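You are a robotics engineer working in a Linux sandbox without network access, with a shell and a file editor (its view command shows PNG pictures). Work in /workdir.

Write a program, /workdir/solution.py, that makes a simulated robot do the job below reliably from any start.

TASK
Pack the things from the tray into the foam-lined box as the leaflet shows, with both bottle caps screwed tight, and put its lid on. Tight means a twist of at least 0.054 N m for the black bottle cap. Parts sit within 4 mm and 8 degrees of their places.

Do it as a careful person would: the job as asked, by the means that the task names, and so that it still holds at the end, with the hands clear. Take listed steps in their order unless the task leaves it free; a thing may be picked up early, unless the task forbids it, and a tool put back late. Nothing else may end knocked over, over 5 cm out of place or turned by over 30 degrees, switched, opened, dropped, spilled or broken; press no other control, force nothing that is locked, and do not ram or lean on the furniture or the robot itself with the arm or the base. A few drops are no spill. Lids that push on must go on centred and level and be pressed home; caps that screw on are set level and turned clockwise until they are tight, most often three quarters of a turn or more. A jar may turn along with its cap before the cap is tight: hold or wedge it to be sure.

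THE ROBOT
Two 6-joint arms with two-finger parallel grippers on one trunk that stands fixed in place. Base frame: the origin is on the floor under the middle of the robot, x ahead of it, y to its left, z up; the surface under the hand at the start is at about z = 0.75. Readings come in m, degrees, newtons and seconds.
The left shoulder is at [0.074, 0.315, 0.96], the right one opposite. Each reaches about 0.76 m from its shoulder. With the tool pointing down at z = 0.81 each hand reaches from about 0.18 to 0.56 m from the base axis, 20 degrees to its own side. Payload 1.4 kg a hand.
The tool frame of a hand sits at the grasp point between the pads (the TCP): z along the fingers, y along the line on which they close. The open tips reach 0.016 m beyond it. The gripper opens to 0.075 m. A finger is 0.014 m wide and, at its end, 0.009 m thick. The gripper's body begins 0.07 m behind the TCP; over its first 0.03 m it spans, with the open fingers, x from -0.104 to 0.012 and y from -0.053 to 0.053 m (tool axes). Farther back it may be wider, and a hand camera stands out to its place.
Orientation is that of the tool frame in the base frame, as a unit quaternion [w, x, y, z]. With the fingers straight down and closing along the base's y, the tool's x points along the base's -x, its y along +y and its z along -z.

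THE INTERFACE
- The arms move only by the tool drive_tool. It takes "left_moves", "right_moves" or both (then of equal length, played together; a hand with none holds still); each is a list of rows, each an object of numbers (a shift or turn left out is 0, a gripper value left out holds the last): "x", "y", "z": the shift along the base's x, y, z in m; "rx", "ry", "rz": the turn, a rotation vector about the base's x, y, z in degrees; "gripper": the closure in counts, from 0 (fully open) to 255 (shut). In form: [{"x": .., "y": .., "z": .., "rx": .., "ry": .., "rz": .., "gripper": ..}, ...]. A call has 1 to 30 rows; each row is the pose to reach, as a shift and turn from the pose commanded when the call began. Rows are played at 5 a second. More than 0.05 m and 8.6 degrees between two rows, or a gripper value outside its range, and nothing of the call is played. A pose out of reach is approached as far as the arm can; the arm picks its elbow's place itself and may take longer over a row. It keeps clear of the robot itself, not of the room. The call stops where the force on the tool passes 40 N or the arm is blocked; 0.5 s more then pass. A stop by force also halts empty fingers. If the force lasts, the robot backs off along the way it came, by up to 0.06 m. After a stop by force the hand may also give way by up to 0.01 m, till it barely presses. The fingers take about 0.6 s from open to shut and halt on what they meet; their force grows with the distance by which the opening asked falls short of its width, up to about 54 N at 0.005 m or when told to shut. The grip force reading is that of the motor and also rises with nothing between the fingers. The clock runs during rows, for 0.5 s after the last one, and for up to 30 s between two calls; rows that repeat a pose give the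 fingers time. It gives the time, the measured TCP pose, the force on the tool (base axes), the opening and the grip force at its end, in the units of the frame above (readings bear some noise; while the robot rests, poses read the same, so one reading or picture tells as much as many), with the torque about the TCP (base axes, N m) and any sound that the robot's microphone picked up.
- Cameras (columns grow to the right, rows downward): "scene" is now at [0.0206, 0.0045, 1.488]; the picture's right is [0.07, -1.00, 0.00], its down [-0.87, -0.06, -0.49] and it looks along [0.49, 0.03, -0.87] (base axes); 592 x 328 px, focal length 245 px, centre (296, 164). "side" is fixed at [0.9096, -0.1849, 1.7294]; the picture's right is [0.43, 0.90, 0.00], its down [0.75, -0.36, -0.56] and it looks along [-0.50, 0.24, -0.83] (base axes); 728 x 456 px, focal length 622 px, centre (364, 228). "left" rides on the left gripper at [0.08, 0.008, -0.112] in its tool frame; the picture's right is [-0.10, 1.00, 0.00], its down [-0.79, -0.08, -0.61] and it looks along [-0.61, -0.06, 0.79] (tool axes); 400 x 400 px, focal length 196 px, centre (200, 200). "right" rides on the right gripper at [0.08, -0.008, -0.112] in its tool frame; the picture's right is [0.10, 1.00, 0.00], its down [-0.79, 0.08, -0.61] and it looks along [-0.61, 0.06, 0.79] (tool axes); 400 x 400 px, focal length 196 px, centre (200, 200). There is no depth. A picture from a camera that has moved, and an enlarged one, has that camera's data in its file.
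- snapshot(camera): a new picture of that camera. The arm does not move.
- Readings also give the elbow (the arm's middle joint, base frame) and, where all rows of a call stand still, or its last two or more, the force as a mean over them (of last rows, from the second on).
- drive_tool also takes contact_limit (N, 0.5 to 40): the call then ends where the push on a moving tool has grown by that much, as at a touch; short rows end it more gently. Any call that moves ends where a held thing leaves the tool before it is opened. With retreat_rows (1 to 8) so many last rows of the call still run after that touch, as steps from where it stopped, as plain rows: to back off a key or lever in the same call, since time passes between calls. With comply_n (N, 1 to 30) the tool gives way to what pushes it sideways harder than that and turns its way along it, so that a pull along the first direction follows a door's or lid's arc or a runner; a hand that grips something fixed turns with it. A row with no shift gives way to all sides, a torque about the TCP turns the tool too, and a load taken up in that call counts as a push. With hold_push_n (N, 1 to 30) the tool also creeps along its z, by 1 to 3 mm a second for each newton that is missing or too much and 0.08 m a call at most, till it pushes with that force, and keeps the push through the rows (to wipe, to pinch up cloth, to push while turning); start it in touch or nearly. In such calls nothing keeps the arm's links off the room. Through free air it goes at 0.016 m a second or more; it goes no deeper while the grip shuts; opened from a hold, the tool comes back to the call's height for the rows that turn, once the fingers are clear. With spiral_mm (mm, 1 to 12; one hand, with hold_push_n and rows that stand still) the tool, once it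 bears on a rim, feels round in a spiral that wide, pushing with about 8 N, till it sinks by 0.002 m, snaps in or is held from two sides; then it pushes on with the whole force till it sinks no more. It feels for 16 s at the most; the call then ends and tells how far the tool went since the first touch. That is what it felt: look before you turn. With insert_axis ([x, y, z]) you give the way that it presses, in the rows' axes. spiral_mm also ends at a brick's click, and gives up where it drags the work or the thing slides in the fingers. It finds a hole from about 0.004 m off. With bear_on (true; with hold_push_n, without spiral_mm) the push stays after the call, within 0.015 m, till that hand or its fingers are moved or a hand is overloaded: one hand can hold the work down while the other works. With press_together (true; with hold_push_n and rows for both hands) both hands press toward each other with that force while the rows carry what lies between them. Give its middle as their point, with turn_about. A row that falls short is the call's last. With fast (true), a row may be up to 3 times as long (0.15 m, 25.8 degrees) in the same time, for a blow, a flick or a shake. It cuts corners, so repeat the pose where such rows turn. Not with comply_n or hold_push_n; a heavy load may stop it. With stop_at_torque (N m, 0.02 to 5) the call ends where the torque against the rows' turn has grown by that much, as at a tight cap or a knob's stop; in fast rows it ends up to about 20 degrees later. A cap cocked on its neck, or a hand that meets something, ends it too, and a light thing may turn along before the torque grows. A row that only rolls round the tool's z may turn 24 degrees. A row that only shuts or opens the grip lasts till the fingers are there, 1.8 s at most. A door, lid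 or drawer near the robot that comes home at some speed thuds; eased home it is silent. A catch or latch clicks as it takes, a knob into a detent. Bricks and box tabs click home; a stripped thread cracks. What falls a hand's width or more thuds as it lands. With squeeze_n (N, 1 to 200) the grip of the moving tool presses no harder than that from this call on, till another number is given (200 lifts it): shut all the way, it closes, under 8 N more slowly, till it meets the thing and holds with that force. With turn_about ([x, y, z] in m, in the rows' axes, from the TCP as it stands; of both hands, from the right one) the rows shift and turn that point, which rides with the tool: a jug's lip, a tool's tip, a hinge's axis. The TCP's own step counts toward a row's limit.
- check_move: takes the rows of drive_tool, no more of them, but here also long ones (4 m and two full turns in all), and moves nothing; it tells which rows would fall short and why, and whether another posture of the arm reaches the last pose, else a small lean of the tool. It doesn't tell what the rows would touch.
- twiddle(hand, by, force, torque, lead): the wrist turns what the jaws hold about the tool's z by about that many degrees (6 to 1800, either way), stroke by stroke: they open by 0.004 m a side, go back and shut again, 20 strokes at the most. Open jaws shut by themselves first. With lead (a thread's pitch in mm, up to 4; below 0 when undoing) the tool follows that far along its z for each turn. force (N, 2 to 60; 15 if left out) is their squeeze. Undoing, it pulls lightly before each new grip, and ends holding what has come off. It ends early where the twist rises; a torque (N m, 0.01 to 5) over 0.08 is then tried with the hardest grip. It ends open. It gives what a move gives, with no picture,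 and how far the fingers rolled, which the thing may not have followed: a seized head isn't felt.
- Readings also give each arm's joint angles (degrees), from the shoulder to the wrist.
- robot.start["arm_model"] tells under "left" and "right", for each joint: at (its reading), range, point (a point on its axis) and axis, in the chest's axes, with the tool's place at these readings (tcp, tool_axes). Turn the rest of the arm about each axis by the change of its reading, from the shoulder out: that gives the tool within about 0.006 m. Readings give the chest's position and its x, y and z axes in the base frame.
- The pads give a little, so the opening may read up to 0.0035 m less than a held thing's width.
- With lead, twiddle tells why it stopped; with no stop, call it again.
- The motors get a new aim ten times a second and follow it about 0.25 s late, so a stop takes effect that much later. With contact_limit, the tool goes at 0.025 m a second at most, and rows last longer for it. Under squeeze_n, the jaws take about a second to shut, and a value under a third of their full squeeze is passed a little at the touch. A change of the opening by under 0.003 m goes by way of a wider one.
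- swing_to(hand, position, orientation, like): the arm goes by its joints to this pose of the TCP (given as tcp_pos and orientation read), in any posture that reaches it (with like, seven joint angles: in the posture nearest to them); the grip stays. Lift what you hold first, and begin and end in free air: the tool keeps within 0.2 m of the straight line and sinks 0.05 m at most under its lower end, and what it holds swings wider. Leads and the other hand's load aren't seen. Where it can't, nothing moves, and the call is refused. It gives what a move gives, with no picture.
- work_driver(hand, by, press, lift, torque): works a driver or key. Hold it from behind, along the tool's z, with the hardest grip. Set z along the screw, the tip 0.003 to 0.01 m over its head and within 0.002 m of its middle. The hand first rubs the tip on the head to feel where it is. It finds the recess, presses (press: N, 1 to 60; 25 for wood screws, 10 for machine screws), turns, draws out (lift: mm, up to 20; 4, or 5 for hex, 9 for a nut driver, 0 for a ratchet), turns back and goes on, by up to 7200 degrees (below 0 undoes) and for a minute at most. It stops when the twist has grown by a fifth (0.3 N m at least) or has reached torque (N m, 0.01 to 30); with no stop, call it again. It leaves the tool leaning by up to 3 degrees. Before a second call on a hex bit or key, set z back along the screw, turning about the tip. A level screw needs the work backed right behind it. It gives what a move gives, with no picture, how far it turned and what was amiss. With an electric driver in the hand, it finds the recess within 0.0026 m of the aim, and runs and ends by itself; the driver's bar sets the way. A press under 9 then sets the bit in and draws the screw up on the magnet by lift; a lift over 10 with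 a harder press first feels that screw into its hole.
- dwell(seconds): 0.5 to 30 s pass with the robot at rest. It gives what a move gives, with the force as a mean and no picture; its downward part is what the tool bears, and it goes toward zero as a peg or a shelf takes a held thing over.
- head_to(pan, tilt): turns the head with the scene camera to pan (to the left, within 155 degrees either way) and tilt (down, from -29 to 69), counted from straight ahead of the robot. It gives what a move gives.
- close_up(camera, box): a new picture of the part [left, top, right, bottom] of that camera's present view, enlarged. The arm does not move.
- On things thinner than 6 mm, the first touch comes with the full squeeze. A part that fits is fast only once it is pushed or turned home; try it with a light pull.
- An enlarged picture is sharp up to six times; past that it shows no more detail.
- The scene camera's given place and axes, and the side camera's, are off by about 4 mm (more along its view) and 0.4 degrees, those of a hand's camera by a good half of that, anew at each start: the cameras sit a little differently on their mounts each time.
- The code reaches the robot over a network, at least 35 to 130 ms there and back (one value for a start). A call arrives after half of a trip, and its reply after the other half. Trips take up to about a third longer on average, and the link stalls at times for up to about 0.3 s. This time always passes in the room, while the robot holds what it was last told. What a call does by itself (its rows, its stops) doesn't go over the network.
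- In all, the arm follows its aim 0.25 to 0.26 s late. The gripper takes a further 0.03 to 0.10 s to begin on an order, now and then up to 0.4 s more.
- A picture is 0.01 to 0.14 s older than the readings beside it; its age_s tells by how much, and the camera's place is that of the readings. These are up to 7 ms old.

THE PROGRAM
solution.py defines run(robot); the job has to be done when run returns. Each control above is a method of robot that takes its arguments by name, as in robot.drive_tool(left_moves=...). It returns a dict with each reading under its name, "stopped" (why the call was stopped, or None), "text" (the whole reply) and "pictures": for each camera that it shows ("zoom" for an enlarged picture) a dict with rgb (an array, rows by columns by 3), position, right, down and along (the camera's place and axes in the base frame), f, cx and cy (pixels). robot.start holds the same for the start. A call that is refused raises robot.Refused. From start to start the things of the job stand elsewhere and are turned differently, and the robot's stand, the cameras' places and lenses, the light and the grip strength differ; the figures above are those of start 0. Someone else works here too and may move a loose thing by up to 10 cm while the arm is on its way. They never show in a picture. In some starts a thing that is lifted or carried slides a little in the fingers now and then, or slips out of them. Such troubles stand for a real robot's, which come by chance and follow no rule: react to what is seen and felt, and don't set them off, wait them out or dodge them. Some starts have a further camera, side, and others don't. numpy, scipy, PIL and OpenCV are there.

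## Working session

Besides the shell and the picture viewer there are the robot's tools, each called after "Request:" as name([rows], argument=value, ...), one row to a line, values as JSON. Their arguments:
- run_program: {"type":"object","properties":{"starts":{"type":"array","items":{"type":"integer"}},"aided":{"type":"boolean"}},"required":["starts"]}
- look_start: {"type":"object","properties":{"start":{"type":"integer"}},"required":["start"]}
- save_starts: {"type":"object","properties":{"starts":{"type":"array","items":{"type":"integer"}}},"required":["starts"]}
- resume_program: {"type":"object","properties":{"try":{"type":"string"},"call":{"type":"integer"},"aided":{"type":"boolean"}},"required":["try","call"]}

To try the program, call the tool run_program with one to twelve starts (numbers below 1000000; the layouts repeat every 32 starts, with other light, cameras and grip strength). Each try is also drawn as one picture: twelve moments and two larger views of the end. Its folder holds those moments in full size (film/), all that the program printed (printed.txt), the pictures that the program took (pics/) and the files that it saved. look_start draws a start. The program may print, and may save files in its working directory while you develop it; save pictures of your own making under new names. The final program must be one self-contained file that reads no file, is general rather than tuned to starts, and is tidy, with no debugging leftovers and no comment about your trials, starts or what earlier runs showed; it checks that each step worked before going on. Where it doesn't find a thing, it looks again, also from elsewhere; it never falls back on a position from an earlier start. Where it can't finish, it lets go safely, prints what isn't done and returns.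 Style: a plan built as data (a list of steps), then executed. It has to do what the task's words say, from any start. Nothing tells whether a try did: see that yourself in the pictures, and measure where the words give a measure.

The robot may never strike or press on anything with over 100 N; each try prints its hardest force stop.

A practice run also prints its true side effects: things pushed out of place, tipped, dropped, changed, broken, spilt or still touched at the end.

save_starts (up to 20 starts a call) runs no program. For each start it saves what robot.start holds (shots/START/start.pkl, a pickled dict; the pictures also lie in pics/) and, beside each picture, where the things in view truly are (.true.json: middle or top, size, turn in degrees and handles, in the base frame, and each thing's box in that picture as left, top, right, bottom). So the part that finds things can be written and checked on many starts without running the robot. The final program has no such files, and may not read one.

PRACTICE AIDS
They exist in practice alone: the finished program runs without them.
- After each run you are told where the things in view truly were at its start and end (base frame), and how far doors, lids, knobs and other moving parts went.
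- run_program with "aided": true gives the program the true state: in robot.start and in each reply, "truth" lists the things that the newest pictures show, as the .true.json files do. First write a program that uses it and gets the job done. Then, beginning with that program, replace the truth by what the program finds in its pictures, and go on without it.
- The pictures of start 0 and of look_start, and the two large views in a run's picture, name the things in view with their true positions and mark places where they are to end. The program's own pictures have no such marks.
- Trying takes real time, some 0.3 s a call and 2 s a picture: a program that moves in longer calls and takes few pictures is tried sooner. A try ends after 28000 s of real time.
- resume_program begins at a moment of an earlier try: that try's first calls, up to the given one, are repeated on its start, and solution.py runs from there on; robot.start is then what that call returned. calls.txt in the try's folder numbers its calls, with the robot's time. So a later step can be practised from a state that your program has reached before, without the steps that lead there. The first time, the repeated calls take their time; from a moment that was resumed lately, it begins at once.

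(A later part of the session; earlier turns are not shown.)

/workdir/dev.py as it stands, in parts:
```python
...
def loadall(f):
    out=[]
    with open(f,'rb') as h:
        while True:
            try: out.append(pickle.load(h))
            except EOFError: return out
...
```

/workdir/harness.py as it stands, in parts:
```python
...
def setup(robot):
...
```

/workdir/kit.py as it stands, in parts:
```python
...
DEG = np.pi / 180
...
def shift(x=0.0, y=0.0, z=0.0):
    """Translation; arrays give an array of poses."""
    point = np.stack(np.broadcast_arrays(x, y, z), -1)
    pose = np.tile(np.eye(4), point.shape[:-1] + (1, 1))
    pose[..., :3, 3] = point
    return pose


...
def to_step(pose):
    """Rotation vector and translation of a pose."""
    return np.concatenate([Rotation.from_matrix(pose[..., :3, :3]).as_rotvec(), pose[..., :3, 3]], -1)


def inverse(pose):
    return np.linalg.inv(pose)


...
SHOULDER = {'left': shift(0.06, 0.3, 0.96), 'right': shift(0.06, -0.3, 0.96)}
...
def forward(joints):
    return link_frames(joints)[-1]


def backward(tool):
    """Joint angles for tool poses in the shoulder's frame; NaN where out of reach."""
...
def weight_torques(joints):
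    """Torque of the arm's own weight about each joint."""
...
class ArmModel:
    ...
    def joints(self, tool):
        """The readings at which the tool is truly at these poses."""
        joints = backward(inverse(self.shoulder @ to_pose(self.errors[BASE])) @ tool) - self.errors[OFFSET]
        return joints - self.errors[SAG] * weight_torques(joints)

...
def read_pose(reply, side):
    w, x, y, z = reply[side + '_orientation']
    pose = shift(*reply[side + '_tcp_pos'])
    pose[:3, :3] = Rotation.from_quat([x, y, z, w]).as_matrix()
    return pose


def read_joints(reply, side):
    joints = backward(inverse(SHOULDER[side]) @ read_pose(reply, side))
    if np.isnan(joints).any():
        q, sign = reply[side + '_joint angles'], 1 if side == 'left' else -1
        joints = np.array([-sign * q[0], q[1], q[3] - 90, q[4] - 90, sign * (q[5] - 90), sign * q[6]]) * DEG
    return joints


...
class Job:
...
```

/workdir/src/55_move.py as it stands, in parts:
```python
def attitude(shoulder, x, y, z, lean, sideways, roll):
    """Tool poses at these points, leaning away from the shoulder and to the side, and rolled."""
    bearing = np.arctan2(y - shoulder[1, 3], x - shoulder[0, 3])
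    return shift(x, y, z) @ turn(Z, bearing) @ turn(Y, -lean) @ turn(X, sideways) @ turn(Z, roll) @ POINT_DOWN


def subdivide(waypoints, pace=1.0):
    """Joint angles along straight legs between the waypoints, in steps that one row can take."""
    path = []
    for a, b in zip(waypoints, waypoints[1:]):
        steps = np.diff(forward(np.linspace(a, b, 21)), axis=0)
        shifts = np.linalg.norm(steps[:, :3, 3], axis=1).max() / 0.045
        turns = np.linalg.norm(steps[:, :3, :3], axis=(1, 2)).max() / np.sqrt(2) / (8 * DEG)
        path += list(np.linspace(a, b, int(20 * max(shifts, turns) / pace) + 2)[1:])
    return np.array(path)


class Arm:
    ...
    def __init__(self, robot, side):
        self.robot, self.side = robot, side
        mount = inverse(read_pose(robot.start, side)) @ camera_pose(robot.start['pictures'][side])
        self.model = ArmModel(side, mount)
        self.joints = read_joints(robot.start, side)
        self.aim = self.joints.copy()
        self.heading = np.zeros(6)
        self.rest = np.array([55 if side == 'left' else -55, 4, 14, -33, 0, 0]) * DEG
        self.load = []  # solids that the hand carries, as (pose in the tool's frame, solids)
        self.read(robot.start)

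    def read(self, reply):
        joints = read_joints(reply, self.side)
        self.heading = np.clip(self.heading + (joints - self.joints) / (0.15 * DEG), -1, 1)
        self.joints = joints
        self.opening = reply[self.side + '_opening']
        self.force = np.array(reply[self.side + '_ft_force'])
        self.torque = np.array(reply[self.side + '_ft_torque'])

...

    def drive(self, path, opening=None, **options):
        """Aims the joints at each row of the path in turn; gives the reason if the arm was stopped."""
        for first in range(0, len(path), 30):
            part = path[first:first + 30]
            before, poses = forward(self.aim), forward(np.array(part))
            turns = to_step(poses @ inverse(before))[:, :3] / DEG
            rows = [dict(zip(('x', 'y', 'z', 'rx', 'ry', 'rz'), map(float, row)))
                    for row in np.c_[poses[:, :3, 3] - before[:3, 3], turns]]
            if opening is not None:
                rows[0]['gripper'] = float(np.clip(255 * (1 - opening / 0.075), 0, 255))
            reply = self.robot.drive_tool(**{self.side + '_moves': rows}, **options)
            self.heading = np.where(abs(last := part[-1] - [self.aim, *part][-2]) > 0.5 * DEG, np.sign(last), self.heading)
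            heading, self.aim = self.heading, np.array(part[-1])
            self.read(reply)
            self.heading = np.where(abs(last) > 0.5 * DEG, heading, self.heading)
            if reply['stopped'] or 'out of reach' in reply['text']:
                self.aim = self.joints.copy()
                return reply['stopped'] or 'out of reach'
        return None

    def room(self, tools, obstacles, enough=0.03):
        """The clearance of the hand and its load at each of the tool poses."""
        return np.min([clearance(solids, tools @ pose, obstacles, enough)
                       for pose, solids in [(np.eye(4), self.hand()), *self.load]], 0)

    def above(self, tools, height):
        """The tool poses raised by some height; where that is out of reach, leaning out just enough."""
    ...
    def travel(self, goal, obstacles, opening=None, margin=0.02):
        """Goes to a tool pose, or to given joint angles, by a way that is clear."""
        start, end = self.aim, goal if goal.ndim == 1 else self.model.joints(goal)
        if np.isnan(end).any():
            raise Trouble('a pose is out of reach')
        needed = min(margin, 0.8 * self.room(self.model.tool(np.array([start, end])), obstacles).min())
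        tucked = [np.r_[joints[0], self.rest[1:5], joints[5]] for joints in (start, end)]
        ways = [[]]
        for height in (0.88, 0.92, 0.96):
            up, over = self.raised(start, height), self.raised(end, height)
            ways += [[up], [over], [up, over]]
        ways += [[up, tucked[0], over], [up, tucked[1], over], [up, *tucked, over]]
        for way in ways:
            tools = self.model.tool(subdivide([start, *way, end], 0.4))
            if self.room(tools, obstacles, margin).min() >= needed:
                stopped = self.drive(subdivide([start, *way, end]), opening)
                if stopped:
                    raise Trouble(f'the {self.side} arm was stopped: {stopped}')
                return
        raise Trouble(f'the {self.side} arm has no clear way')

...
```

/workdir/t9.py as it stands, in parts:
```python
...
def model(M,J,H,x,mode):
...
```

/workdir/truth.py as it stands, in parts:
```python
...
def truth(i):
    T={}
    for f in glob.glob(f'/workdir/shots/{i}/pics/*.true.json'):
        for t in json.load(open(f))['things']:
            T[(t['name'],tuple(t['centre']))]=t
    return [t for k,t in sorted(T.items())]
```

```bash
cd /workdir; cat src/60_plan.py src/70_job.py; cat harness.py dev.py t13.py build.py; cat solution.py
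```

```text
# ---------------------------------------------------------------- grasps and ways from place to place

LIFT = 0.09         # how far a hand goes straight up from a grasp, and comes straight down
FINGER_GAP = 0.004  # between each open finger and the part
HOLDS = {  # the width, depth and height of what the fingers may close on, in mm, if not the whole part
    'teal bottle': (24, 24, 52), 'brown bottle': (24, 24, 52), 'charger': (27, 27, 40), 'heater': (50, 27, 53),
    'adaptor': (60, 30, 46), 'red reel': (38, 18, 54), 'white reel': (38, 18, 54), 'green tube': (99, 18, 54),
    'white tube': (99, 18, 54)}


@dataclass
class Grasps:
    tools: np.ndarray   # poses of the tool in the part's frame
    widths: np.ndarray
    costs: np.ndarray


@cache
def grasps_for(kind):
    """Ways to hold a part: across each of its axes, from all round, deep or shallow, in the middle or near a corner."""
    shape = SHAPES[kind]
    size = np.array(HOLDS[kind]) * MM if kind in HOLDS else shape.size
    middle, half, rows = np.array([0, 0, size[Z] / 2]), np.minimum(size, shape.size) / 2, []
    if kind == 'lid':
        size, middle, half = np.array([99, 14, 99]) * MM, np.array([0, 0, 38 * MM]), np.zeros(3)
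    for axis, sign, angle in itertools.product((X, Y, Z), (-1, 1), np.arange(-165, 181, 15) * DEG):
        if size[axis] > 0.067 or (axis == Z and kind in HOLDS):
            continue
        across = sign * np.eye(3)[axis]
        along = to_pose(np.r_[across * angle, 0, 0, 0])[:3, :3] @ ([0, 0, -1] if axis != Z else [0, -1, 0])
        tool = np.eye(4)
        tool[:3, :3] = np.c_[np.cross(across, along), across, along]
        side = -np.sign(along.round(3))
        main = side * (abs(along) > abs(along).max() - 1e-3) * ([1, 1, 1] if abs(along[Z]) < 0.1 else [0, 0, 1])
        top = side * [0, 0, 1] if abs(along[Z]) > 0.1 else main
        for toward, inset, depth, cost in ((top, 16, 10, 0), (top, 16, 6, 0.05), (top, 14, 3, 0.2), (side, 14, 7, 0.3),
                                           (side, 8, 3, 1.0)):
            point = middle + toward * np.maximum(half - inset * MM, 0)
            pose = shift(*(point + along * (depth - 16) * MM)) @ tool
            rows.append((pose, size[axis], cost + (0 if axis == Y else 0.25) + 2 * abs(point[X]) / 0.1))
    tools, widths, costs = map(np.array, zip(*rows))
    _, first = np.unique(tools.reshape(-1, 16).round(4), axis=0, return_index=True)
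    first = first[clearance(hand_solids(40)[4:], tools[first], [(np.eye(4), shape.solids)]) > 3 * MM]
    return Grasps(tools[first], widths[first], costs[first])


def open_hand(width):
    return hand_solids(round(min(width + 2 * FINGER_GAP, 0.075) / MM))


def reach_costs(arm, tools):
    """What it costs to work at these tool poses, by their slant and reach alone; infinite where it can't be done."""
    slant = np.arccos(np.clip(-tools[..., 2, 2], -1, 1))
    camera_up = tools[..., 2, 0] > 0
    costs = np.full(slant.shape, np.inf)
    upright = (abs(tools[..., 2, 1]) < 0.35) & (slant < np.where(camera_up, 46, 76) * DEG)
    leeway = np.minimum(arm.model.leeway(tools[upright]), arm.model.leeway(shift(z=0.03) @ tools[upright]))
    strain = np.maximum(1 - leeway / (10 * DEG), 0) ** 2 + (slant[upright] / (50 * DEG)) ** 2 * (1 + camera_up[upright])
    costs[upright] = np.where(leeway > 1.5 * DEG, 0.5 * strain, np.inf)
    return costs


def station_costs(arm, pose, grasps, obstacles):
    """What it costs to take a part from a pose, or leave it there, with each grasp."""
    tools = pose @ grasps.tools
    costs = reach_costs(arm, tools)
    for width in np.unique(grasps.widths):
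        index = np.flatnonzero(np.isfinite(costs) & (grasps.widths == width))
        room = np.full(len(index), 0.008)
        for height in (0, 0.02, 0.045, LIFT):
            left = room > 1.5 * MM
            if left.any():
                raised = arm.above(tools[index[left]], height)
                room[left] = np.minimum(room[left], clearance(open_hand(width), raised, obstacles, 0.008))
                room[left] *= arm.model.leeway(raised) > 1 * DEG
        costs[index] += np.where(room > 1.5 * MM, 1.2 * (1 - room / 0.008) ** 2, np.inf)
    return costs


@dataclass
class Leg:
    """One carry: an arm takes a part as it stands at one pose and leaves it at another."""
    arm: Arm
    grasp: np.ndarray
    width: float
    start: np.ndarray
    end: np.ndarray
    final: bool
    cost: float


def first_leg(arms, grasps, starts, ends, rests, obstacles, effort=150):
    """The first carry of the cheapest chain from a start to an end, by way of resting places.

    Starts, ends and rests are (poses, costs). A resting place is checked for room only once a chain uses it.
    """
    def exact(pose):
        return np.concatenate([station_costs(arm, pose, grasps, obstacles) for arm in arms])

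    carry = 2.0 + np.tile(grasps.costs, len(arms))
    take, leave = (np.array([exact(pose) + cost for pose, cost in zip(*group)]) for group in (starts, ends))
    if not np.isfinite(take).any() or not np.isfinite(leave).any():
        return None
    rest_poses, rest_costs = rests
    stop = np.full((0, len(carry)), np.inf)
    if (take.min(0) + carry + leave.min(0)).min() > 4.2:
        stop = np.concatenate([reach_costs(arm, rest_poses[:, None] @ grasps.tools) for arm in arms], 1)
        stop = (stop + rest_costs[:, None] / 2).astype(np.float32)
    checked = set()
    for _ in range(effort):
        to_go = [carry + leave.min(0)]
        while len(stop) and len(to_go) < 4 and (take.min(0) + to_go[-1]).min() > 2.2 * len(to_go) + 2:
            onward = (stop + to_go[-1]).min(1)
            to_go.append(np.minimum(to_go[-1], carry + (stop + onward[:, None]).min(0)))
        total = take + to_go[-1]
        start, grasp = np.unravel_index(total.argmin(), total.shape)
        if not np.isfinite(total[start, grasp]):
            return None
        chain, held = [], grasp
        for level in range(len(to_go) - 1, 0, -1):
            if to_go[level][held] < to_go[level - 1][held]:
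                chain.append(int((stop[:, held] + (stop + to_go[level - 1]).min(1)).argmin()))
                held = (stop[chain[-1]] + to_go[level - 1]).argmin()
        if checked.issuperset(chain):
            arm, index = divmod(grasp, len(grasps.tools))
            end = rest_poses[chain[0]] if chain else ends[0][leave[:, grasp].argmin()]
            return Leg(arms[arm], grasps.tools[index], grasps.widths[index], starts[0][start], end, not chain,
                       total[start, grasp])
        for k in set(chain) - checked:
            stop[k] = exact(rest_poses[k]) + rest_costs[k] / 2
            checked.add(k)
    return None


def postures(shape):
    """The ways in which a part can rest on a flat surface, upright first."""
    result = []
    for tip in (np.eye(4), turn(X, np.pi / 2), turn(Y, np.pi / 2)):
        corners = np.vstack([apply(tip, solid.corners) - [0, 0, solid.radius] for solid in shape.solids])
        result.append(shift(*-apply(tip, shape.middle)[0, :2], -corners[:, 2].min()) @ tip)
    return result


def resting_places(shape, tray, obstacles, upright):
    """Free poses on the tray, and what each costs for being near other things."""
    xs, ys = (axis.ravel() for axis in np.meshgrid(np.arange(-145, 146, 14.5) * MM, np.arange(-125, 126, 12.5) * MM))
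    places = tray @ shift(xs, ys, 4 * MM)
    free = clearance([drum(2, 5, 60)], places, obstacles + [(tray, TRAY.solids[1:])], 0.07)
    tall = clearance([drum(2, 12, 60)], places, obstacles, 0.07)
    kept = []
    for i in np.argsort(-np.minimum(tall, 3 * free), kind='stable'):
        if free[i] > 0.015 and all(np.hypot(xs[i] - xs[k], ys[i] - ys[k]) > 0.028 for k in kept):
            kept.append(i)
    poses = np.concatenate([(places[kept][:, None] @ turn(Z, np.arange(0, 360 if k else 180, 15) * DEG) @ posture)
                            .reshape(-1, 4, 4) for k, posture in enumerate(postures(shape)[:1 if upright else 3])])
    outer = [block(*shape.size[:2] / MM, 0, shape.size[Z] / MM)]
    room = clearance(outer, shift(z=0.008) @ poses, [item for item in obstacles if item[1][0].half[0] < 0.5], 0.04)
    inside = clearance(outer, poses, [(tray, TRAY.solids[1:])]) > 0.007
    good = inside & (room > 0.012)
    return poses[good], 1.5 * (1 - room[good] / 0.04) ** 2


# ---------------------------------------------------------------- the job

CALIBRATION_ANGLES = [  # lean, sideways lean and roll of the tool, in degrees, for the left arm
    (15, 0, 0), (20, 12, -45), (15, -15, -90), (30, 15, -100), (35, -12, -30), (12, 18, 20), (30, -10, 60),
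    (15, 12, 100), (8, -18, 85), (45, 0, 10)]


class Job:
    def __init__(self, robot):
        self.robot = robot
        self.arms = {side: Arm(robot, side) for side in ('left', 'right')}
        self.box_shape = box_shape()
        self.box = self.tray = self.lid = None
        self.fixed = [(shift(0.5, 0, TABLE_Z), [block(1500, 2500, -100, 0)])]

    def scene(self):
        return View(self.robot.snapshot(camera='scene')['pictures']['scene'])

    def spot(self, shape, view, middle, reach, yaws):
        guesses = sweep(shape, view, (*middle, TABLE_Z), reach, np.array(yaws) * DEG, 4 * MM, 6)
        found = max((refine(shape, guess, [view], spread((0, 0, 5), (20, 20, 3)), 4 * MM) for guess in guesses),
                    key=lambda found: found.support)
        return standing(*found.pose[:2, 3], TABLE_Z, yaw_of(found.pose)), found.support

    def find_furniture(self):
        view = self.scene()
        facing = np.arange(-125, -54, 2.5)
        self.box, support = self.spot(box_shape(spacing=6), view, (0.42, -0.05), (0.25, 0.35), [*facing, *facing + 180])
        x, y = self.box[:2, 3]
        self.tray, _ = self.spot(TRAY, view, (x + 0.05, y + 0.33), (0.15, 0.13), np.arange(-15, 16, 1.5))
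        self.lid, _ = self.spot(LID, view, (x, y - 0.35), (0.15, 0.15), facing)
        behind = apply(self.box, self.box_shape.points)[:, 0].max()
        leaflet = shift(behind, self.tray[1, 3] - 0.18, TABLE_Z) @ turn(Y, 25 * DEG)
        self.fixed += [(leaflet, [block(400, 500, 0, 320, x=200, y=-250)])]

    def obstacles(self):
        unknown = (self.tray, [block(600, 500, 0, 80, x=60, y=80)])
        return self.fixed + [(self.box, [block(276, 196, 0, 90)]), (self.lid, LID.solids), unknown]

    def park(self, arm):
        arm.travel(arm.rest, self.obstacles())

    def calibrate(self, arm):
        mirror = np.array([1, 1, 1] if arm.side == 'left' else [1, -1, -1])
        points = apply(self.box, [(x * MM, y * MM, FOAM_TOP * MM) for x, y, *_ in POCKETS.values()])
        for angles in CALIBRATION_ANGLES:
            doubt = 1 / (1 + len(arm.model.sightings))
            tool = arm.vantage(points, mirror * angles, 0.875 + 0.075 * doubt + np.array([0, 0.03, 0.06]),
                               self.obstacles(), 0.03 + 0.05 * doubt, (4 + 12 * doubt) * DEG)
            if tool is None:
                continue
            arm.travel(tool, self.obstacles(), opening=0, margin=0.03 + 0.03 * doubt)
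            view = arm.look()
            found = align(self.box_shape, self.box, view, int(15 + 45 * doubt))
            if found.support > 0.55:
                arm.model.learn(arm.joints, arm.heading, view.pose, found, self.box)
                misfit = arm.model.solve()
            LOG('cal', arm.side, angles, round(found.support, 2), found.count, np.round(gap(found.pose, self.box) / np.array([MM, DEG]), 1), misfit.round(1))


def LOG(*words):
    pass
import sys,pickle,time,traceback,os
sys.path.insert(0,'/workdir')
os.environ.setdefault('OMP_NUM_THREADS','1');os.environ.setdefault('OPENBLAS_NUM_THREADS','1')
import numpy as np,cv2
cv2.setNumThreads(1)
import kit
from kit import *
np.set_printoptions(precision=3,suppress=True,linewidth=220)
class Rec:
    """Wraps the robot; appends every call and reply to rec.pkl (pictures stay in pics/)."""
    def __init__(s,robot):
        s._r=robot;s.start=robot.start;s.Refused=robot.Refused;s.n=0;s.t=0;s.last=robot.start
        with open('rec.pkl','wb') as f: pickle.dump((0,'start',{},strip(robot.start)),f)
    def __getattr__(s,name):
        if name.startswith('_'): raise AttributeError(name)
        def call(**k):
            r=getattr(s._r,name)(**k);s.n+=1;s.t=r.get('t',s.t);s.last=r
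            with open('rec.pkl','ab') as f: pickle.dump((s.n,name,k,strip(r)),f)
            return r
        return call
def strip(r):
    r=dict(r)
    if r.get('pictures'): r['pictures']={c:{k:v for k,v in p.items() if k!='rgb'} for c,p in r['pictures'].items()}
    return r
def setup(robot):
    R=Rec(robot);open('log.txt','w').close();open('views.pkl','wb').close()
    def LOG(*w):
        with open('log.txt','a') as f: print('[%d %.0fs %.0fc]'%(R.n,R.t,time.process_time()),*w,file=f)
    kit.LOG=LOG
    look=kit.Arm.look
    def logged(s,*a,**k):
        v=look(s,*a,**k);v.n=R.n
        with open('views.pkl','ab') as f: pickle.dump(dict(n=R.n,side=s.side,tag=getattr(R,'__dict__').get('tag'),pose=v.pose,tool=s.tool,opening=s.opening,joints=s.joints,heading=s.heading,f=v.focal,c=v.centre),f)
        return v
    kit.Arm.look=logged
    return R,LOG
def save(job,name):
    r=job.robot;job.robot=None
    for a in job.arms.values(): a.robot=None
    pickle.dump(job,open(name,'wb'))
    job.robot=r
    for a in job.arms.values(): a.robot=r
import os;os.environ["OPENBLAS_NUM_THREADS"]="1"
import sys,pickle,time,json
sys.path.insert(0,'/workdir')
from kit import *
from mont import mont
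from truth import truth
np.set_printoptions(precision=3,suppress=True,linewidth=200)
def draw(view,things,scale=2,blockers=(),img=None,col=(255,255,0)):
    im=cv2.resize(view.rgb,None,fx=scale,fy=scale,interpolation=cv2.INTER_CUBIC) if img is None else img
    for sh,po in things:
        p,a,rim=visible_edges(sh,po,view,blockers)
        for u,r in zip(view.project(apply(po,p)) if len(p) else [],rim):
            x,y=(u+.5)*scale
            im[int(y),int(x)]=col if r>.5 else (255,0,255)
    return im
def desc(p): return np.r_[p[:3,3]*1000,yaw_of(p)/DEG,np.arccos(min(1,p[2,2]))/DEG].round(1)
def rectv(v,o,ex,ey,w,h,res,grid=None):
    i,j=np.meshgrid(np.arange(w)-w/2+.5,np.arange(h)-h/2+.5)
    P=np.array(o)+i[...,None]*res*np.array(ex)+j[...,None]*res*np.array(ey)
    uv=v.project(P).astype(np.float32);im=cv2.remap(v.rgb,uv[...,0],uv[...,1],cv2.INTER_CUBIC)
    if grid:
        g=grid/res
        for a in np.arange(-int(w/2/g),int(w/2/g)+1):
            for b in np.arange(-int(h/2/g),int(h/2/g)+1):
                x,y=int(w/2+a*g),int(h/2+b*g)
                im[max(y-1,0):y+1,max(x-1,0):x+1]=(255,0,0) if a==0 or b==0 else (0,255,255)
    return im
def tri(obs):
    A=0;b=0;R=[]
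    for v,u in obs:
        d=v.pose[:3,:3]@unit(np.r_[(np.array(u)-v.centre)/v.focal,1]);P=np.eye(3)-np.outer(d,d);A=A+P;b=b+P@v.pose[:3,3];R.append((P,v.pose[:3,3]))
    x=np.linalg.solve(A,b);return x,[round(np.linalg.norm(P@(x-c))*1e3,1) for P,c in R]
def shapefit(make,x0,views,sig,blockers=(),widths=(4,3,2,1.5,1,1,.7,.7),rimonly=False):
    x=np.array(x0,float);sig=np.array(sig,float)
    for w in widths:
        sh,po=make(x);per=[make(x+1e-3*e) for e in np.eye(len(x))];J=[];r=[];W=[]
        for v in views:
            eye=(inverse(po)@v.pose)[:3,3];P,idx,rim=sh.contour(eye);idx=idx[v.sees(apply(po,P[idx]),blockers)]
            if rimonly: idx=idx[rim[idx]]
            if len(idx): idx=idx[~hidden(P[idx],eye,sh.solids,-.3*MM)]
            if len(idx)<3: continue
            px,n,_=edge_geometry(P[idx],sh.along[idx],po,v)
            sc=v.focal/np.linalg.norm(eye)/1000;wp=max(.6,w*sc*.4)
            _,o,s=match_edges(P[idx],sh.along[idx],rim[idx],po,v,wp)[:3]
            cols=[]
            for s2,p2 in per:
                Q=s2.contour((inverse(p2)@v.pose)[:3,3])[0]
                j=np.argmin(((P[idx][:,None]-Q[None])**2).sum(2)+1e-6*(1-abs(sh.along[idx]@s2.along.T)),1)
                cols.append(np.clip(((v.project(apply(p2,Q[j]))-px)*n).sum(1)/1e-3/wp,-200,200))
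            J.append(np.array(cols).T);r.append(o);W.append(s)
        J,r,W=map(np.concatenate,(J,r,W));d=0*x
        for _ in range(3):
            ww=W/(1+(r-J@d)**2)**2;H=J.T*ww@J+np.diag(sig**-2);d=np.linalg.solve(H,J.T*ww@r-(x-x0)/sig**2)
        x=x+d
    return x,np.sqrt(np.diag(inverse(H))),ww.mean()
def loadall(f):
    out=[]
    with open(f,'rb') as h:
        while True:
            try: out.append(pickle.load(h))
            except EOFError: return out
import glob
from PIL import Image
def views(run,tags=None,side=None):
    rec=loadall(f'/workdir/runs/{run}/rec.pkl');files=sorted(f for f in glob.glob(f'/workdir/runs/{run}/pics/*.png') if '/000_' not in f)
    ns=[n for n,name,k,r in rec[1:] for c in (r.get('pictures') or {})];F=dict(zip(ns,files));out=[]
    for d in loadall(f'/workdir/runs/{run}/views.pkl'):
        if (tags is None or d['tag'] in tags) and side in (None,d['side']):
            v=View(dict(rgb=np.array(Image.open(F[d['n']]).convert('RGB')),f=d['f'],cx=d['c'][0]+.5,cy=d['c'][1]+.5),d['pose'],[(d['tool'],hand_solids(round(d['opening']/MM))[:6])])
            v.d=d;v.tag=d['tag'];v.n=d['n'];out.append(v)
    return out
KIND={'brown bath':'brown bottle','teal mouth':'teal bottle','blue trave':'battery','pink soap ':'soap','black trav':'adaptor','white mat ':'heater','orange cub':'charger','white cabl':'white reel','red cable ':'red reel','white show':'white tube','green hand':'green tube','yellow pla':'plasters','purple cot':'cotton buds','beige thre':'thread'}
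def truthposes(T):
    out=[]
    for t in T:
        k=KIND.get(t['name'][:10])
        if k is None: continue
        if t['tilt']>45: out.append((k,standing(*t['centre'][:2],t['foot_top_z'][0],t['yaw']*DEG)@postures(SHAPES[k])[1]))
        else: out.append((k,standing(*t['centre'][:2],t['foot_top_z'][0],t['yaw']*DEG)))
    return out
class Fake:
    def __init__(s,start): s.start=start
    def snapshot(s,camera): return s.start
from dev import *
import os
ORDER=[['teal bottle','brown bottle'],['soap','left battery','right battery'],['charger','heater','adaptor'],['red reel','white reel'],['green tube','white tube'],['thread','cotton buds','plasters']]
for i in map(int,sys.argv[1:]):
    s=pickle.load(open(f'shots/{i}/start.pkl','rb'));job=Job(Fake(s));job.find_furniture();T=truth(i);b=[t for t in T if 'box' in t['name']][0]
    job.box=standing(*b['centre'][:2],.75,b['yaw']*DEG);P=[list(p) for p in truthposes(T)];arms=list(job.arms.values());t0=time.process_time();o=[];done=set()
    if len(P)!=15: print('only',len(P))
    def obs(k): return job.fixed+[(job.box,job.box_shape.solids),(job.tray,TRAY.solids),(job.lid,LID.solids)]+[(p,SHAPES[n].solids) for j,(n,p) in enumerate(P) if j!=k]
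    for step in ORDER:
        for name in step:
            kind=name.split()[-1] if 'battery' in name else name
            ks=[j for j,(n,p) in enumerate(P) if n==kind and j not in done]
            if not ks: continue
            x,y,*_=POCKETS[name];goal=job.box@shift(x*MM,y*MM,.01)@turn(Z,np.array([0,np.pi]));txt=''
            for tries in range(5):
                legs=[]
                for k in ks:
                    O=obs(k);tw=np.array([0,-12,12,-24,24,-36,36]);p=P[k][1];c=shift(*apply(p,SHAPES[kind].middle)[0])
                    R=resting_places(SHAPES[kind],job.tray,[o_ for o_ in O if o_[1] is not TRAY.solids and o_ is not job.fixed[0]],p[2,2]>.9)
                    leg=first_leg(arms,grasps_for(kind),([p],[0]),(goal,[0,0]),R,O)
                    if leg is None:
                        leg=first_leg(arms,grasps_for(kind),(c@turn(Z,tw*DEG)@inverse(c)@p,abs(tw)/12),(goal,[0,0]),R,O)
                        if leg: txt+='~'
                    if leg: legs.append((leg.cost,k,leg))
                if not legs:
                    k=ks[0];g=grasps_for(kind);tk=[np.isfinite(station_costs(a,P[k][1],g,obs(k))).sum() for a in arms];tk0=[np.isfinite(station_costs(a,P[k][1],g,job.fixed)).sum() for a in arms];lv=[np.isfinite(station_costs(a,goal[0],g,obs(k))).sum() for a in arms]
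                    txt+='!!%s%s%s'%(np.array(tk),np.array(tk0),np.array(lv));P[k][1]=goal[0];break
                _,k,leg=min(legs,key=lambda l:l[0]);ks=[k];P[k][1]=leg.end
                txt+=leg.arm.side[0].upper()+'%d'%np.round(np.arccos(np.clip(-(leg.start@leg.grasp)[2,2],-1,1))/DEG)
                if leg.final: break
            done.add(k);o.append((name[:2]+name.split()[-1][:2] if ' ' in name else name[:4])+':'+txt)
    print(i,'%.0fs'%(time.process_time()-t0),' '.join(o),flush=True)
import glob
open('/workdir/kit.py','w').write(''.join(open(f).read() for f in sorted(glob.glob('/workdir/src/*.py'))).rstrip()+'\n')
import sys;sys.path.insert(0,'/workdir')
from harness import *
def run(robot):
    R,LOG=setup(robot);job=Job(R);L,Rt=job.arms['left'],job.arms['right']
    T=robot.start['truth']
    job.find_furniture();b=T[0];job.box=standing(*b['centre'][:2],.75,b['yaw']*DEG)
    job.park(L);R.tag='cal';job.calibrate(Rt)
    R.tag='lid';P=apply(job.lid,LID.points)
    for ang in [(10,0,0),(15,0,60),(15,0,-70),(30,0,0)]:
        t=Rt.vantage(apply(job.lid,np.array(oblong(150,100,30))*MM),ang,[.86,.9],job.obstacles(),.03,4*DEG)
        if t is None: continue
        Rt.travel(t,job.obstacles());Rt.look();Rt.look(apply(job.lid,np.array(oblong(60,20,40))*MM),.02)
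    R.tag='fingR'
    for o in (.075,.05,.025,0):
        Rt.drive([Rt.aim]*2,o);pic=R.close_up(camera='right',box=[100,100,300,300])
    job.park(Rt);R.tag='cal';job.calibrate(L);save(job,'job.pkl')
    for t in T[1:]:
        R.tag=t['name'];c=np.array(t['centre']);P=apply(standing(*c,t['yaw']*DEG),np.array(list(itertools.product((-.5,.5),repeat=3)))*t['size'])
    done=0
    tr=job.tray
    for (dx,dy),ang in [((-.08,-.06),(25,0,0)),((-.08,.07),(25,0,0)),((.06,.07),(35,0,0)),((.06,-.06),(35,0,0)),((0,-.03),(15,0,-80)),((0,.05),(15,0,80)),((-.05,0),(5,0,-110)),((-.05,0),(5,0,110))]:
        pts=apply(tr,np.array(oblong(150,150,30,dx*1e3,dy*1e3))*MM)
        t=L.vantage(pts,ang,[.86,.88],job.obstacles(),.025,4*DEG)
        if t is None: continue
        L.travel(t,job.obstacles());R.tag='survey';v=L.look()
        for t in T[1:]:
            P=apply(standing(*t['centre'],t['yaw']*DEG),np.array(list(itertools.product((-.5,.5),repeat=3)))*t['size'])
            if v.sees(P).all() and np.linalg.norm(P.mean(0)-v.pose[:3,3])<.27: R.tag=t['name'];L.look(P,.006)
    R.tag='fingL'
    for o in (.075,.05,.025,0):
        L.drive([L.aim]*2,o);pic=R.close_up(camera='left',box=[100,100,300,300])
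    # the right hand, seen by the left camera
    job.park(L);R.tag='hand'
    for yaw in (0,60,-60):
        Rt.travel(shift(.36,-.06,.97)@turn(Z,yaw*DEG)@turn(Y,-15*DEG)@POINT_DOWN,job.obstacles(),opening=.04)
        t=shift(.33,.14,.97)@turn(Z,-65*DEG)@turn(Y,-50*DEG)@POINT_DOWN
        LOG(L.model.leeway(t));L.travel(t,job.obstacles())
        LOG('hand',Rt.tool.tolist());pickle.dump(Rt.tool,open(f'hand{yaw}.pkl','wb'))
        L.look();L.look(apply(Rt.tool,[(-.1,0,-.07),(.02,0,.02),(.02,0,-.07)]),.02);L.look(apply(Rt.tool,[(0,0,0)]),.04)
```

View /workdir/start0/pics/000_side.png

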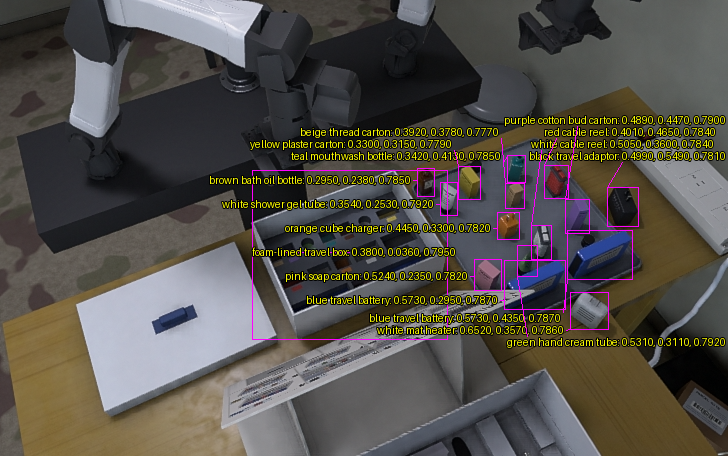

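```bash
cd /workdir; ls runs runs/009_start4 | head -40; cat runs/009_start4/log.txt | cut -c1-200; python -c "
from dev import *
for t in truth(0): print(t)
" | cut -c1-330; cat mont.py truth.py; ls v | tail -20
```

```text
runs:
002_start1
004_start7
005_start7
006_start1
006_start6
006_start7
007_start12
007_start21
008_start12
009_start12
009_start17
009_start4

runs/009_start4:
calls.txt
film
film.png
hand-60.pkl
hand0.pkl
hand60.pkl
job.pkl
log.txt
pics
printed.txt
rec.pkl
solution.py
views.pkl
[4 5s 2c] cal right (15, 0, 0) 0.92 1099 [11.3  1.9] [0.]
[6 8s 3c] cal right (20, 12, -45) 0.92 964 [1.5 0.1] [0.2 0.2]
[8 10s 4c] cal right (15, -15, -90) 0.93 912 [3.8 0.3] [0.4 0.3 0.2]
[10 13s 4c] cal right (30, 15, -100) 0.95 919 [2.  0.4] [0.4 0.4 0.3 0.2]
[12 17s 5c] cal right (35, -12, -30) 0.91 1042 [0.6 0.2] [0.4 0.4 0.3 0.3 0.2]
[14 20s 5c] cal right (12, 18, 20) 0.93 947 [1.4 0.1] [0.5 0.5 0.3 0.3 0.3 0.2]
[16 22s 6c] cal right (30, -10, 60) 0.94 977 [1.  0.1] [0.5 0.4 0.3 0.3 0.4 0.2 0.3]
[18 25s 7c] cal right (15, 12, 100) 0.93 839 [1.  0.2] [0.5 0.4 0.4 0.4 0.4 0.3 0.4 0.6]
[20 28s 7c] cal right (8, -18, 85) 0.93 906 [0.9 0.1] [0.6 0.4 0.4 0.4 0.4 0.3 0.3 0.6 0.5]
[22 32s 8c] cal right (45, 0, 10) 0.91 891 [0.7 0.2] [0.6 0.3 0.4 0.5 0.4 0.3 0.3 0.7 0.5 0.6]
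[45 55s 9c] cal left (15, 0, 0) 0.9 1027 [34.2  5.2] [0.1]
[47 59s 10c] cal left (20, 12, -45) 0.93 840 [3.5 0.5] [0.2 0.2]
[49 62s 11c] cal left (15, -15, -90) 0.9 912 [2.9 0.4] [0.2 0.5 0.3]
[51 64s 12c] cal left (30, 15, -100) 0.89 876 [6.8 0.3] [0.4 1.1 0.4 2.3]
[53 68s 12c] cal left (35, -12, -30) 0.9 1013 [3.  0.4] [0.9 1.9 0.6 0.3 0.9]
[55 71s 13c] cal left (12, 18, 20) 0.89 1062 [1.4 0.3] [1.5 1.4 0.7 0.6 0.7 0.8]
[57 74s 14c] cal left (30, -10, 60) 0.9 988 [1.8 0.4] [2.1 1.3 0.7 0.8 0.4 0.9 0.5]
[59 77s 15c] cal left (15, 12, 100) 0.92 977 [3.4 0.4] [1.7 1.6 0.9 0.7 0.5 1.1 0.6 1.5]
[61 79s 15c] cal left (8, -18, 85) 0.91 902 [2.  0.2] [1.6 1.6 1.2 0.7 0.3 1.1 0.9 1.3 1.2]
[63 83s 16c] cal left (45, 0, 10) 0.89 1007 [1.5 0.1] [2.1 1.2 1.2 0.8 0.2 0.8 0.9 1.9 1.1 0.4]
[127 126s 17c] 0.8220195854471388
[128 130s 17c] hand [[-0.9660130393478183, 0.0009518231738252952, 0.2584915895007732, 0.36060257759886993], [0.0017676990721785348, 0.9999941630166669, 0.0029238968152804174, -0.06066673452542515], [-
[132 132s 17c] 0.8220195854471388
[133 133s 17c] hand [[-0.49003984165528763, -0.8624607729167163, 0.12657949585284664, 0.3604301121407425], [-0.8343300496052041, 0.5061218201435069, 0.21848128409637643, -0.061047004700592294], [-0.25
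[137 138s 17c] 0.8220195854471388
[138 138s 17c] hand [[-0.4836452601236248, 0.8653408472133177, 0.13142480931730124, 0.3604336204243996], [0.8365944518527229, 0.5011750595874612, -0.22120868603368, -0.060844522880135615], [-0.2572877
{'name': 'beige thread carton', 'centre': [0.392, 0.378, 0.777], 'size': [0.02, 0.02, 0.046], 'yaw': -1.0, 'tilt': 0, 'foot_top_z': [0.754, 0.8], 'box': [152, 201, 163, 222]}
{'name': 'black travel adaptor', 'centre': [0.499, 0.549, 0.781], 'size': [0.06, 0.03, 0.062], 'yaw': 159.0, 'tilt': 0, 'foot_top_z': [0.75, 0.812], 'box': [227, 226, 249, 258]}
{'name': 'blue travel battery', 'centre': [0.573, 0.295, 0.787], 'size': [0.103, 0.023, 0.066], 'yaw': -90.0, 'tilt': 0, 'foot_top_z': [0.754, 0.82], 'box': [150, 255, 162, 281]}
{'name': 'blue travel battery', 'centre': [0.573, 0.435, 0.787], 'size': [0.103, 0.023, 0.066], 'yaw': -90.0, 'tilt': 0, 'foot_top_z': [0.754, 0.82], 'box': [170, 254, 213, 281]}
{'name': 'brown bath oil bottle', 'centre': [0.295, 0.238, 0.785], 'size': [0.024, 0.024, 0.063], 'yaw': 89.0, 'tilt': 0, 'foot_top_z': [0.754, 0.817], 'box': [54, 164, 85, 189]}
{'name': 'foam-lined travel box', 'centre': [0.38, 0.036, 0.795], 'size': [0.276, 0.196, 0.09], 'yaw': -90.0, 'tilt': 0, 'foot_top_z': [0.75, 0.84], 'box': [0, 165, 89, 264]}
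{'name': 'green hand cream tube', 'centre': [0.531, 0.311, 0.792], 'size': [0.03, 0.022, 0.076], 'yaw': -69.0, 'tilt': 0, 'foot_top_z': [0.754, 0.83]}
{'name': 'orange cube charger', 'centre': [0.445, 0.33, 0.782], 'size': [0.027, 0.027, 0.056], 'yaw': -90.0, 'tilt': 0, 'foot_top_z': [0.754, 0.81]}
{'name': 'pink soap carton', 'centre': [0.524, 0.235, 0.782], 'size': [0.034, 0.02, 0.056], 'yaw': -162.0, 'tilt': 0, 'foot_top_z': [0.754, 0.81]}
{'name': 'purple cotton bud carton', 'centre': [0.489, 0.447, 0.79], 'size': [0.018, 0.026, 0.072], 'yaw': -107.0, 'tilt': 0, 'foot_top_z': [0.754, 0.826], 'box': [187, 231, 199, 263]}
{'name': 'red cable reel', 'centre': [0.401, 0.465, 0.784], 'size': [0.038, 0.018, 0.06], 'yaw': -5.0, 'tilt': 0, 'foot_top_z': [0.754, 0.814], 'box': [191, 199, 202, 231]}
{'name': 'teal mouthwash bottle', 'centre': [0.342, 0.413, 0.785], 'size': [0.024, 0.024, 0.063], 'yaw': 140.0, 'tilt': 0, 'foot_top_z': [0.754, 0.817], 'box': [156, 178, 176, 205]}
{'name': 'white cable reel', 'centre': [0.505, 0.36, 0.784], 'size': [0.038, 0.018, 0.06], 'yaw': -24.0, 'tilt': 0, 'foot_top_z': [0.754, 0.814], 'box': [151, 235, 166, 264]}
{'name': 'white mat heater', 'centre': [0.652, 0.357, 0.786], 'size': [0.05, 0.027, 0.072], 'yaw': -157.0, 'tilt': 0, 'foot_top_z': [0.75, 0.822], 'box': [160, 269, 178, 298]}
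{'name': 'white shower gel tube', 'centre': [0.354, 0.253, 0.792], 'size': [0.03, 0.022, 0.076], 'yaw': -157.0, 'tilt': 0, 'foot_top_z': [0.754, 0.83], 'box': [71, 189, 102, 222]}
{'name': 'yellow plaster carton', 'centre': [0.33, 0.315, 0.779], 'size': [0.04, 0.018, 0.05], 'yaw': -179.0, 'tilt': 0, 'foot_top_z': [0.754, 0.804], 'box': [102, 173, 128, 205]}
import pickle,numpy as np,sys
from PIL import Image, ImageDraw
def mont(ims,cols,name,labels=None):
    w=max(i.shape[1] for i in ims);h=max(i.shape[0] for i in ims)
    rows=(len(ims)+cols-1)//cols
    M=Image.new('RGB',(w*cols,h*rows))
    d=ImageDraw.Draw(M)
    for k,i in enumerate(ims):
        M.paste(Image.fromarray(i),((k%cols)*w,(k//cols)*h))
        if labels: d.text(((k%cols)*w+3,(k//cols)*h+3),str(labels[k]),fill=(255,255,0))
    M.save(name)
if __name__=='__main__':
    S=[pickle.load(open(f'shots/{i}/start.pkl','rb')) for i in range(32)]
    for i,s in enumerate(S):
        p=s['pictures']['scene'];q=s['pictures']['side']
        print(i,p['rgb'].shape,p['position'],p['along'],p['f'],'|',q['rgb'].shape,q['position'])
    for a in range(0,32,8):
        mont([s['pictures']['scene']['rgb'] for s in S[a:a+8]],3,f'v/scene{a}.png',range(a,a+8))
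        mont([s['pictures']['side']['rgb'] for s in S[a:a+8]],3,f'v/side{a}.png',range(a,a+8))
import json,glob
def truth(i):
    T={}
    for f in glob.glob(f'/workdir/shots/{i}/pics/*.true.json'):
        for t in json.load(open(f))['things']:
            T[(t['name'],tuple(t['centre']))]=t
    return [t for k,t in sorted(T.items())]
a.png
b.png
c.png
scene0.png
scene16.png
scene24.png
scene8.png
side0.png
side16.png
side24.png
side8.png
```

```bash
cd /workdir; cat > t14.py <<'E'
from dev import *
for run in ['009_start4','009_start17','009_start12']:
    rec=loadall(f'runs/{run}/rec.pkl');s=rec[0][3]
    for side in ('left','right'):
        aim=inverse(SHOULDER[side])@read_pose(s,side);rows=[];h=np.zeros(6)
        for n,name,k,r in rec[1:]:
            if name!='drive_tool' or side+'_moves' not in k: continue
            P=[]
            for w in k[side+'_moves']:
                p=aim.copy();p[:3,:3]=Rotation.from_rotvec([w['rx'],w['ry'],w['rz']],degrees=True).as_matrix()@aim[:3,:3];p[:3,3]+=[w['x'],w['y'],w['z']];P.append(p)
            Q=backward(np.array([aim]+P));aim=P[-1]
            for d in np.diff(Q,axis=0): h=np.clip(h+d/(.25*DEG),-1,1)
            if r['stopped']: print('stopped',n);break
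            q=read_joints(r,side);rows.append(np.r_[(Q[-1]-q)/DEG,h,weight_torques(q),(Q[-1]-Q[-2])/DEG])
        A=np.array(rows);o=[]
        for j in range(6):
            M=np.c_[np.ones(len(A)),A[:,6+j],A[:,12+j]];c=np.linalg.lstsq(M,A[:,j],rcond=1e-6)[0];o.append(np.r_[c,np.std(A[:,j]-M@c)])
        print(run,side,len(A));print(np.array(o).T)
E
python t14.py; tail -5 runs/009_start4/calls.txt | cut -c1-300; python -c "
from dev import *
rec=loadall('runs/009_start4/rec.pkl');print(rec[3][3]['text']);print(rec[3][3].keys())"
```

```text
009_start4 left 27
[[  0.016   0.13   -0.389   0.144   0.005   0.04 ]
 [  0.133   0.359   0.332   0.225   0.054   0.237]
 [  0.     -0.011   0.047  -0.134  -0.988 -10.044]
 [  0.103   0.26    0.289   0.209   0.169   0.146]]
009_start4 right 22
[[-0.029 -0.036 -0.806 -0.17   0.047  0.076]
 [ 0.127  0.267  0.191  0.243  0.124  0.218]
 [ 0.     0.003  0.179  0.199 -0.646 -5.585]
 [ 0.099  0.164  0.289  0.251  0.148  0.147]]
009_start17 left 27
[[ 0.043  0.045  1.403 -0.094 -0.057  0.003]
 [ 0.208  0.213  0.253  0.228  0.016  0.209]
 [ 0.     0.012 -0.332  0.412 -1.439  2.352]
 [ 0.252  0.259  0.337  0.288  0.218  0.239]]
009_start17 right 22
[[-0.095  0.098 -3.323  0.258  0.045 -0.046]
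 [ 0.082  0.26   0.154  0.108  0.079  0.234]
 [ 0.    -0.011  0.681 -0.537 -2.062 -0.949]
 [ 0.187  0.208  0.233  0.196  0.188  0.219]]
009_start12 left 1
[[ 0.05   0.001 -0.    -0.082 -0.073  0.145]
 [ 0.05  -0.001 -0.     0.082  0.073  0.145]
 [ 0.     0.006 -0.001 -0.025  0.     0.   ]
 [ 0.     0.     0.     0.     0.     0.   ]]
009_start12 right 10
[[  0.317  -9.812 -22.118   0.293  -0.45    1.162]
 [  0.511  -1.64    0.717   0.322   1.649   1.292]
 [  0.      2.214   4.579  -1.385  10.186 118.262]
 [  0.901   2.092   1.602   0.542   0.592   2.703]]
137 137.5 s drive_tool
138 138.3 s drive_tool
139 138.4 s snapshot
140 138.6 s close_up
141 138.7 s close_up
t: 4.9
left_tcp_pos: [0.2372, 0.5536, 0.9638]
left_orientation: [0.116, -0.454, 0.881, 0.062]
left_ft_force: [0.8, -0.6, 0.7]
left_ft_torque: [0.02, 0.0, -0.01]
left_opening: 0.0751
left_finger_force: 0.2
left_joint angles: [-54.9, 3.8, 0.0, 103.6, 57.5, 90.2, -0.4]
left_elbow: [0.0803, 0.3309, 1.2246]
right_tcp_pos: [0.362, -0.1771, 1.0109]
right_orientation: [0.13, -0.187, 0.973, 0.025]
right_ft_force: [-0.7, 0.2, -1.5]
right_ft_torque: [0.0, 0.01, -0.02]
right_opening: 0.0
right_finger_force: 38.4
right_joint angles: [22.1, 7.7, 0.0, 88.6, 68.5, 90.1, 0.3]
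right_elbow: [0.1128, -0.2789, 1.2222]
right joints allow a turn about the tool's z of: [120.0, -120.0]
chest position: [0.0001, 0.0, 0.9602]
chest axes: [[1.0, 0.0, 0.0], [0.0, 1.0, 0.0], [0.0, 0.0, 1.0]]
dict_keys(['stopped', 'text', 't', 'left_tcp_pos', 'left_orientation', 'left_ft_force', 'left_ft_torque', 'left_opening', 'left_finger_force', 'left_joint angles', 'left_elbow', 'right_tcp_pos', 'right_orientation', 'right_ft_force', 'right_ft_torque', 'right_opening', 'right_finger_force', 'right_joint angles', 'right_elbow', "right joints allow a turn about the tool's z of", 'chest position', 'chest axes', 'truth', 'pictures'])
```

```bash
cd /workdir; python - <<'E'
s=open('src/55_move.py').read()
a=s.index("    def drive(self, path");b=s.index("    def room(self")
s=s[:a]+'''    def drive(self, path, opening=None, **options):
        """Takes the joints through the rows of a path; gives the reason if the arm was stopped.

        Each aim is set ahead by what the joints trailed last time, and by their friction where they turn round.
        """
        for first in range(0, len(path), 30):
            part, headings = np.array(path[first:first + 30]), [self.heading]
            for step in np.diff([self.joints, *part], axis=0):
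                headings.append(np.clip(headings[-1] + step / (0.06 * DEG), -1, 1))
            aims = part + self.trail + FRICTION * headings[1:]
            before, poses = forward(self.aim), forward(aims)
            turns = to_step(poses @ inverse(before))[:, :3] / DEG
            rows = [dict(zip(('x', 'y', 'z', 'rx', 'ry', 'rz'), map(float, row)))
                    for row in np.c_[poses[:, :3, 3] - before[:3, 3], turns]]
            if opening is not None:
                rows[0]['gripper'] = float(np.clip(255 * (1 - opening / 0.075), 0, 255))
            reply = self.robot.drive_tool(**{self.side + '_moves': rows}, **options)
            self.read(reply)
            if reply['stopped'] or 'out of reach' in reply['text']:
                self.aim, self.trail, self.heading = self.joints.copy(), np.zeros(6), np.zeros(6)
                return reply['stopped'] or 'out of reach'
            self.aim, self.heading = aims[-1], headings[-1]
            self.trail = self.trail + GAIN * (part[-1] - self.joints)
        return None

'''+s[b:]
s=s.replace('''        joints = read_joints(reply, self.side)
        self.heading = np.clip(self.heading + (joints - self.joints) / (0.15 * DEG), -1, 1)
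        self.joints = joints
''','''        self.joints = read_joints(reply, self.side)
''')
s=s.replace("        self.heading = np.zeros(6)\n","        self.heading, self.trail = np.zeros(6), np.zeros(6)\n")
s=s.replace("start, end = self.aim, goal","start, end = self.joints, goal")
s=s.replace("def attitude(","FRICTION = np.array([0.15, 0.22, 0.22, 0.2, 0.12, 0.2]) * DEG\nGAIN = 0.5\n\n\ndef attitude(")
s=s.replace("/ 0.045","/ 0.042").replace("(8 * DEG)","(7.4 * DEG)")
open('src/55_move.py','w').write(s)
E
python build.py; cat > solution.py <<'E'
import sys;sys.path.insert(0,'/workdir')
from harness import *
def run(robot):
    R,LOG=setup(robot);job=Job(R);A=job.arms['left'];rng=np.random.default_rng(1);D=[]
    kit.FRICTION=np.zeros(6);kit.GAIN=0
    for k in range(5):
        t=attitude(A.model.shoulder,rng.uniform(.33,.45),rng.uniform(0.1,.5),.99,rng.uniform(10,30)*DEG,0,rng.uniform(-80,80)*DEG)
        A.travel(t,job.fixed);q=A.aim.copy()
        # staircase of small steps per joint, up and down
        for rep in range(2):
          for sg in (1,-1):
            for i in range(6):
                q=q+sg*.15*DEG*(1+rep);A.drive([q]);D.append((k,q.copy(),A.joints.copy(),A.force,A.torque))
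        for z in list(-np.arange(1,8)*.004):
            q=A.model.joints(shift(z=z)@t);A.drive([q]);D.append((k,q.copy(),A.joints.copy(),A.force,A.torque))
    pickle.dump(D,open('D.pkl','wb'))
E
```

```text
(no output)
```

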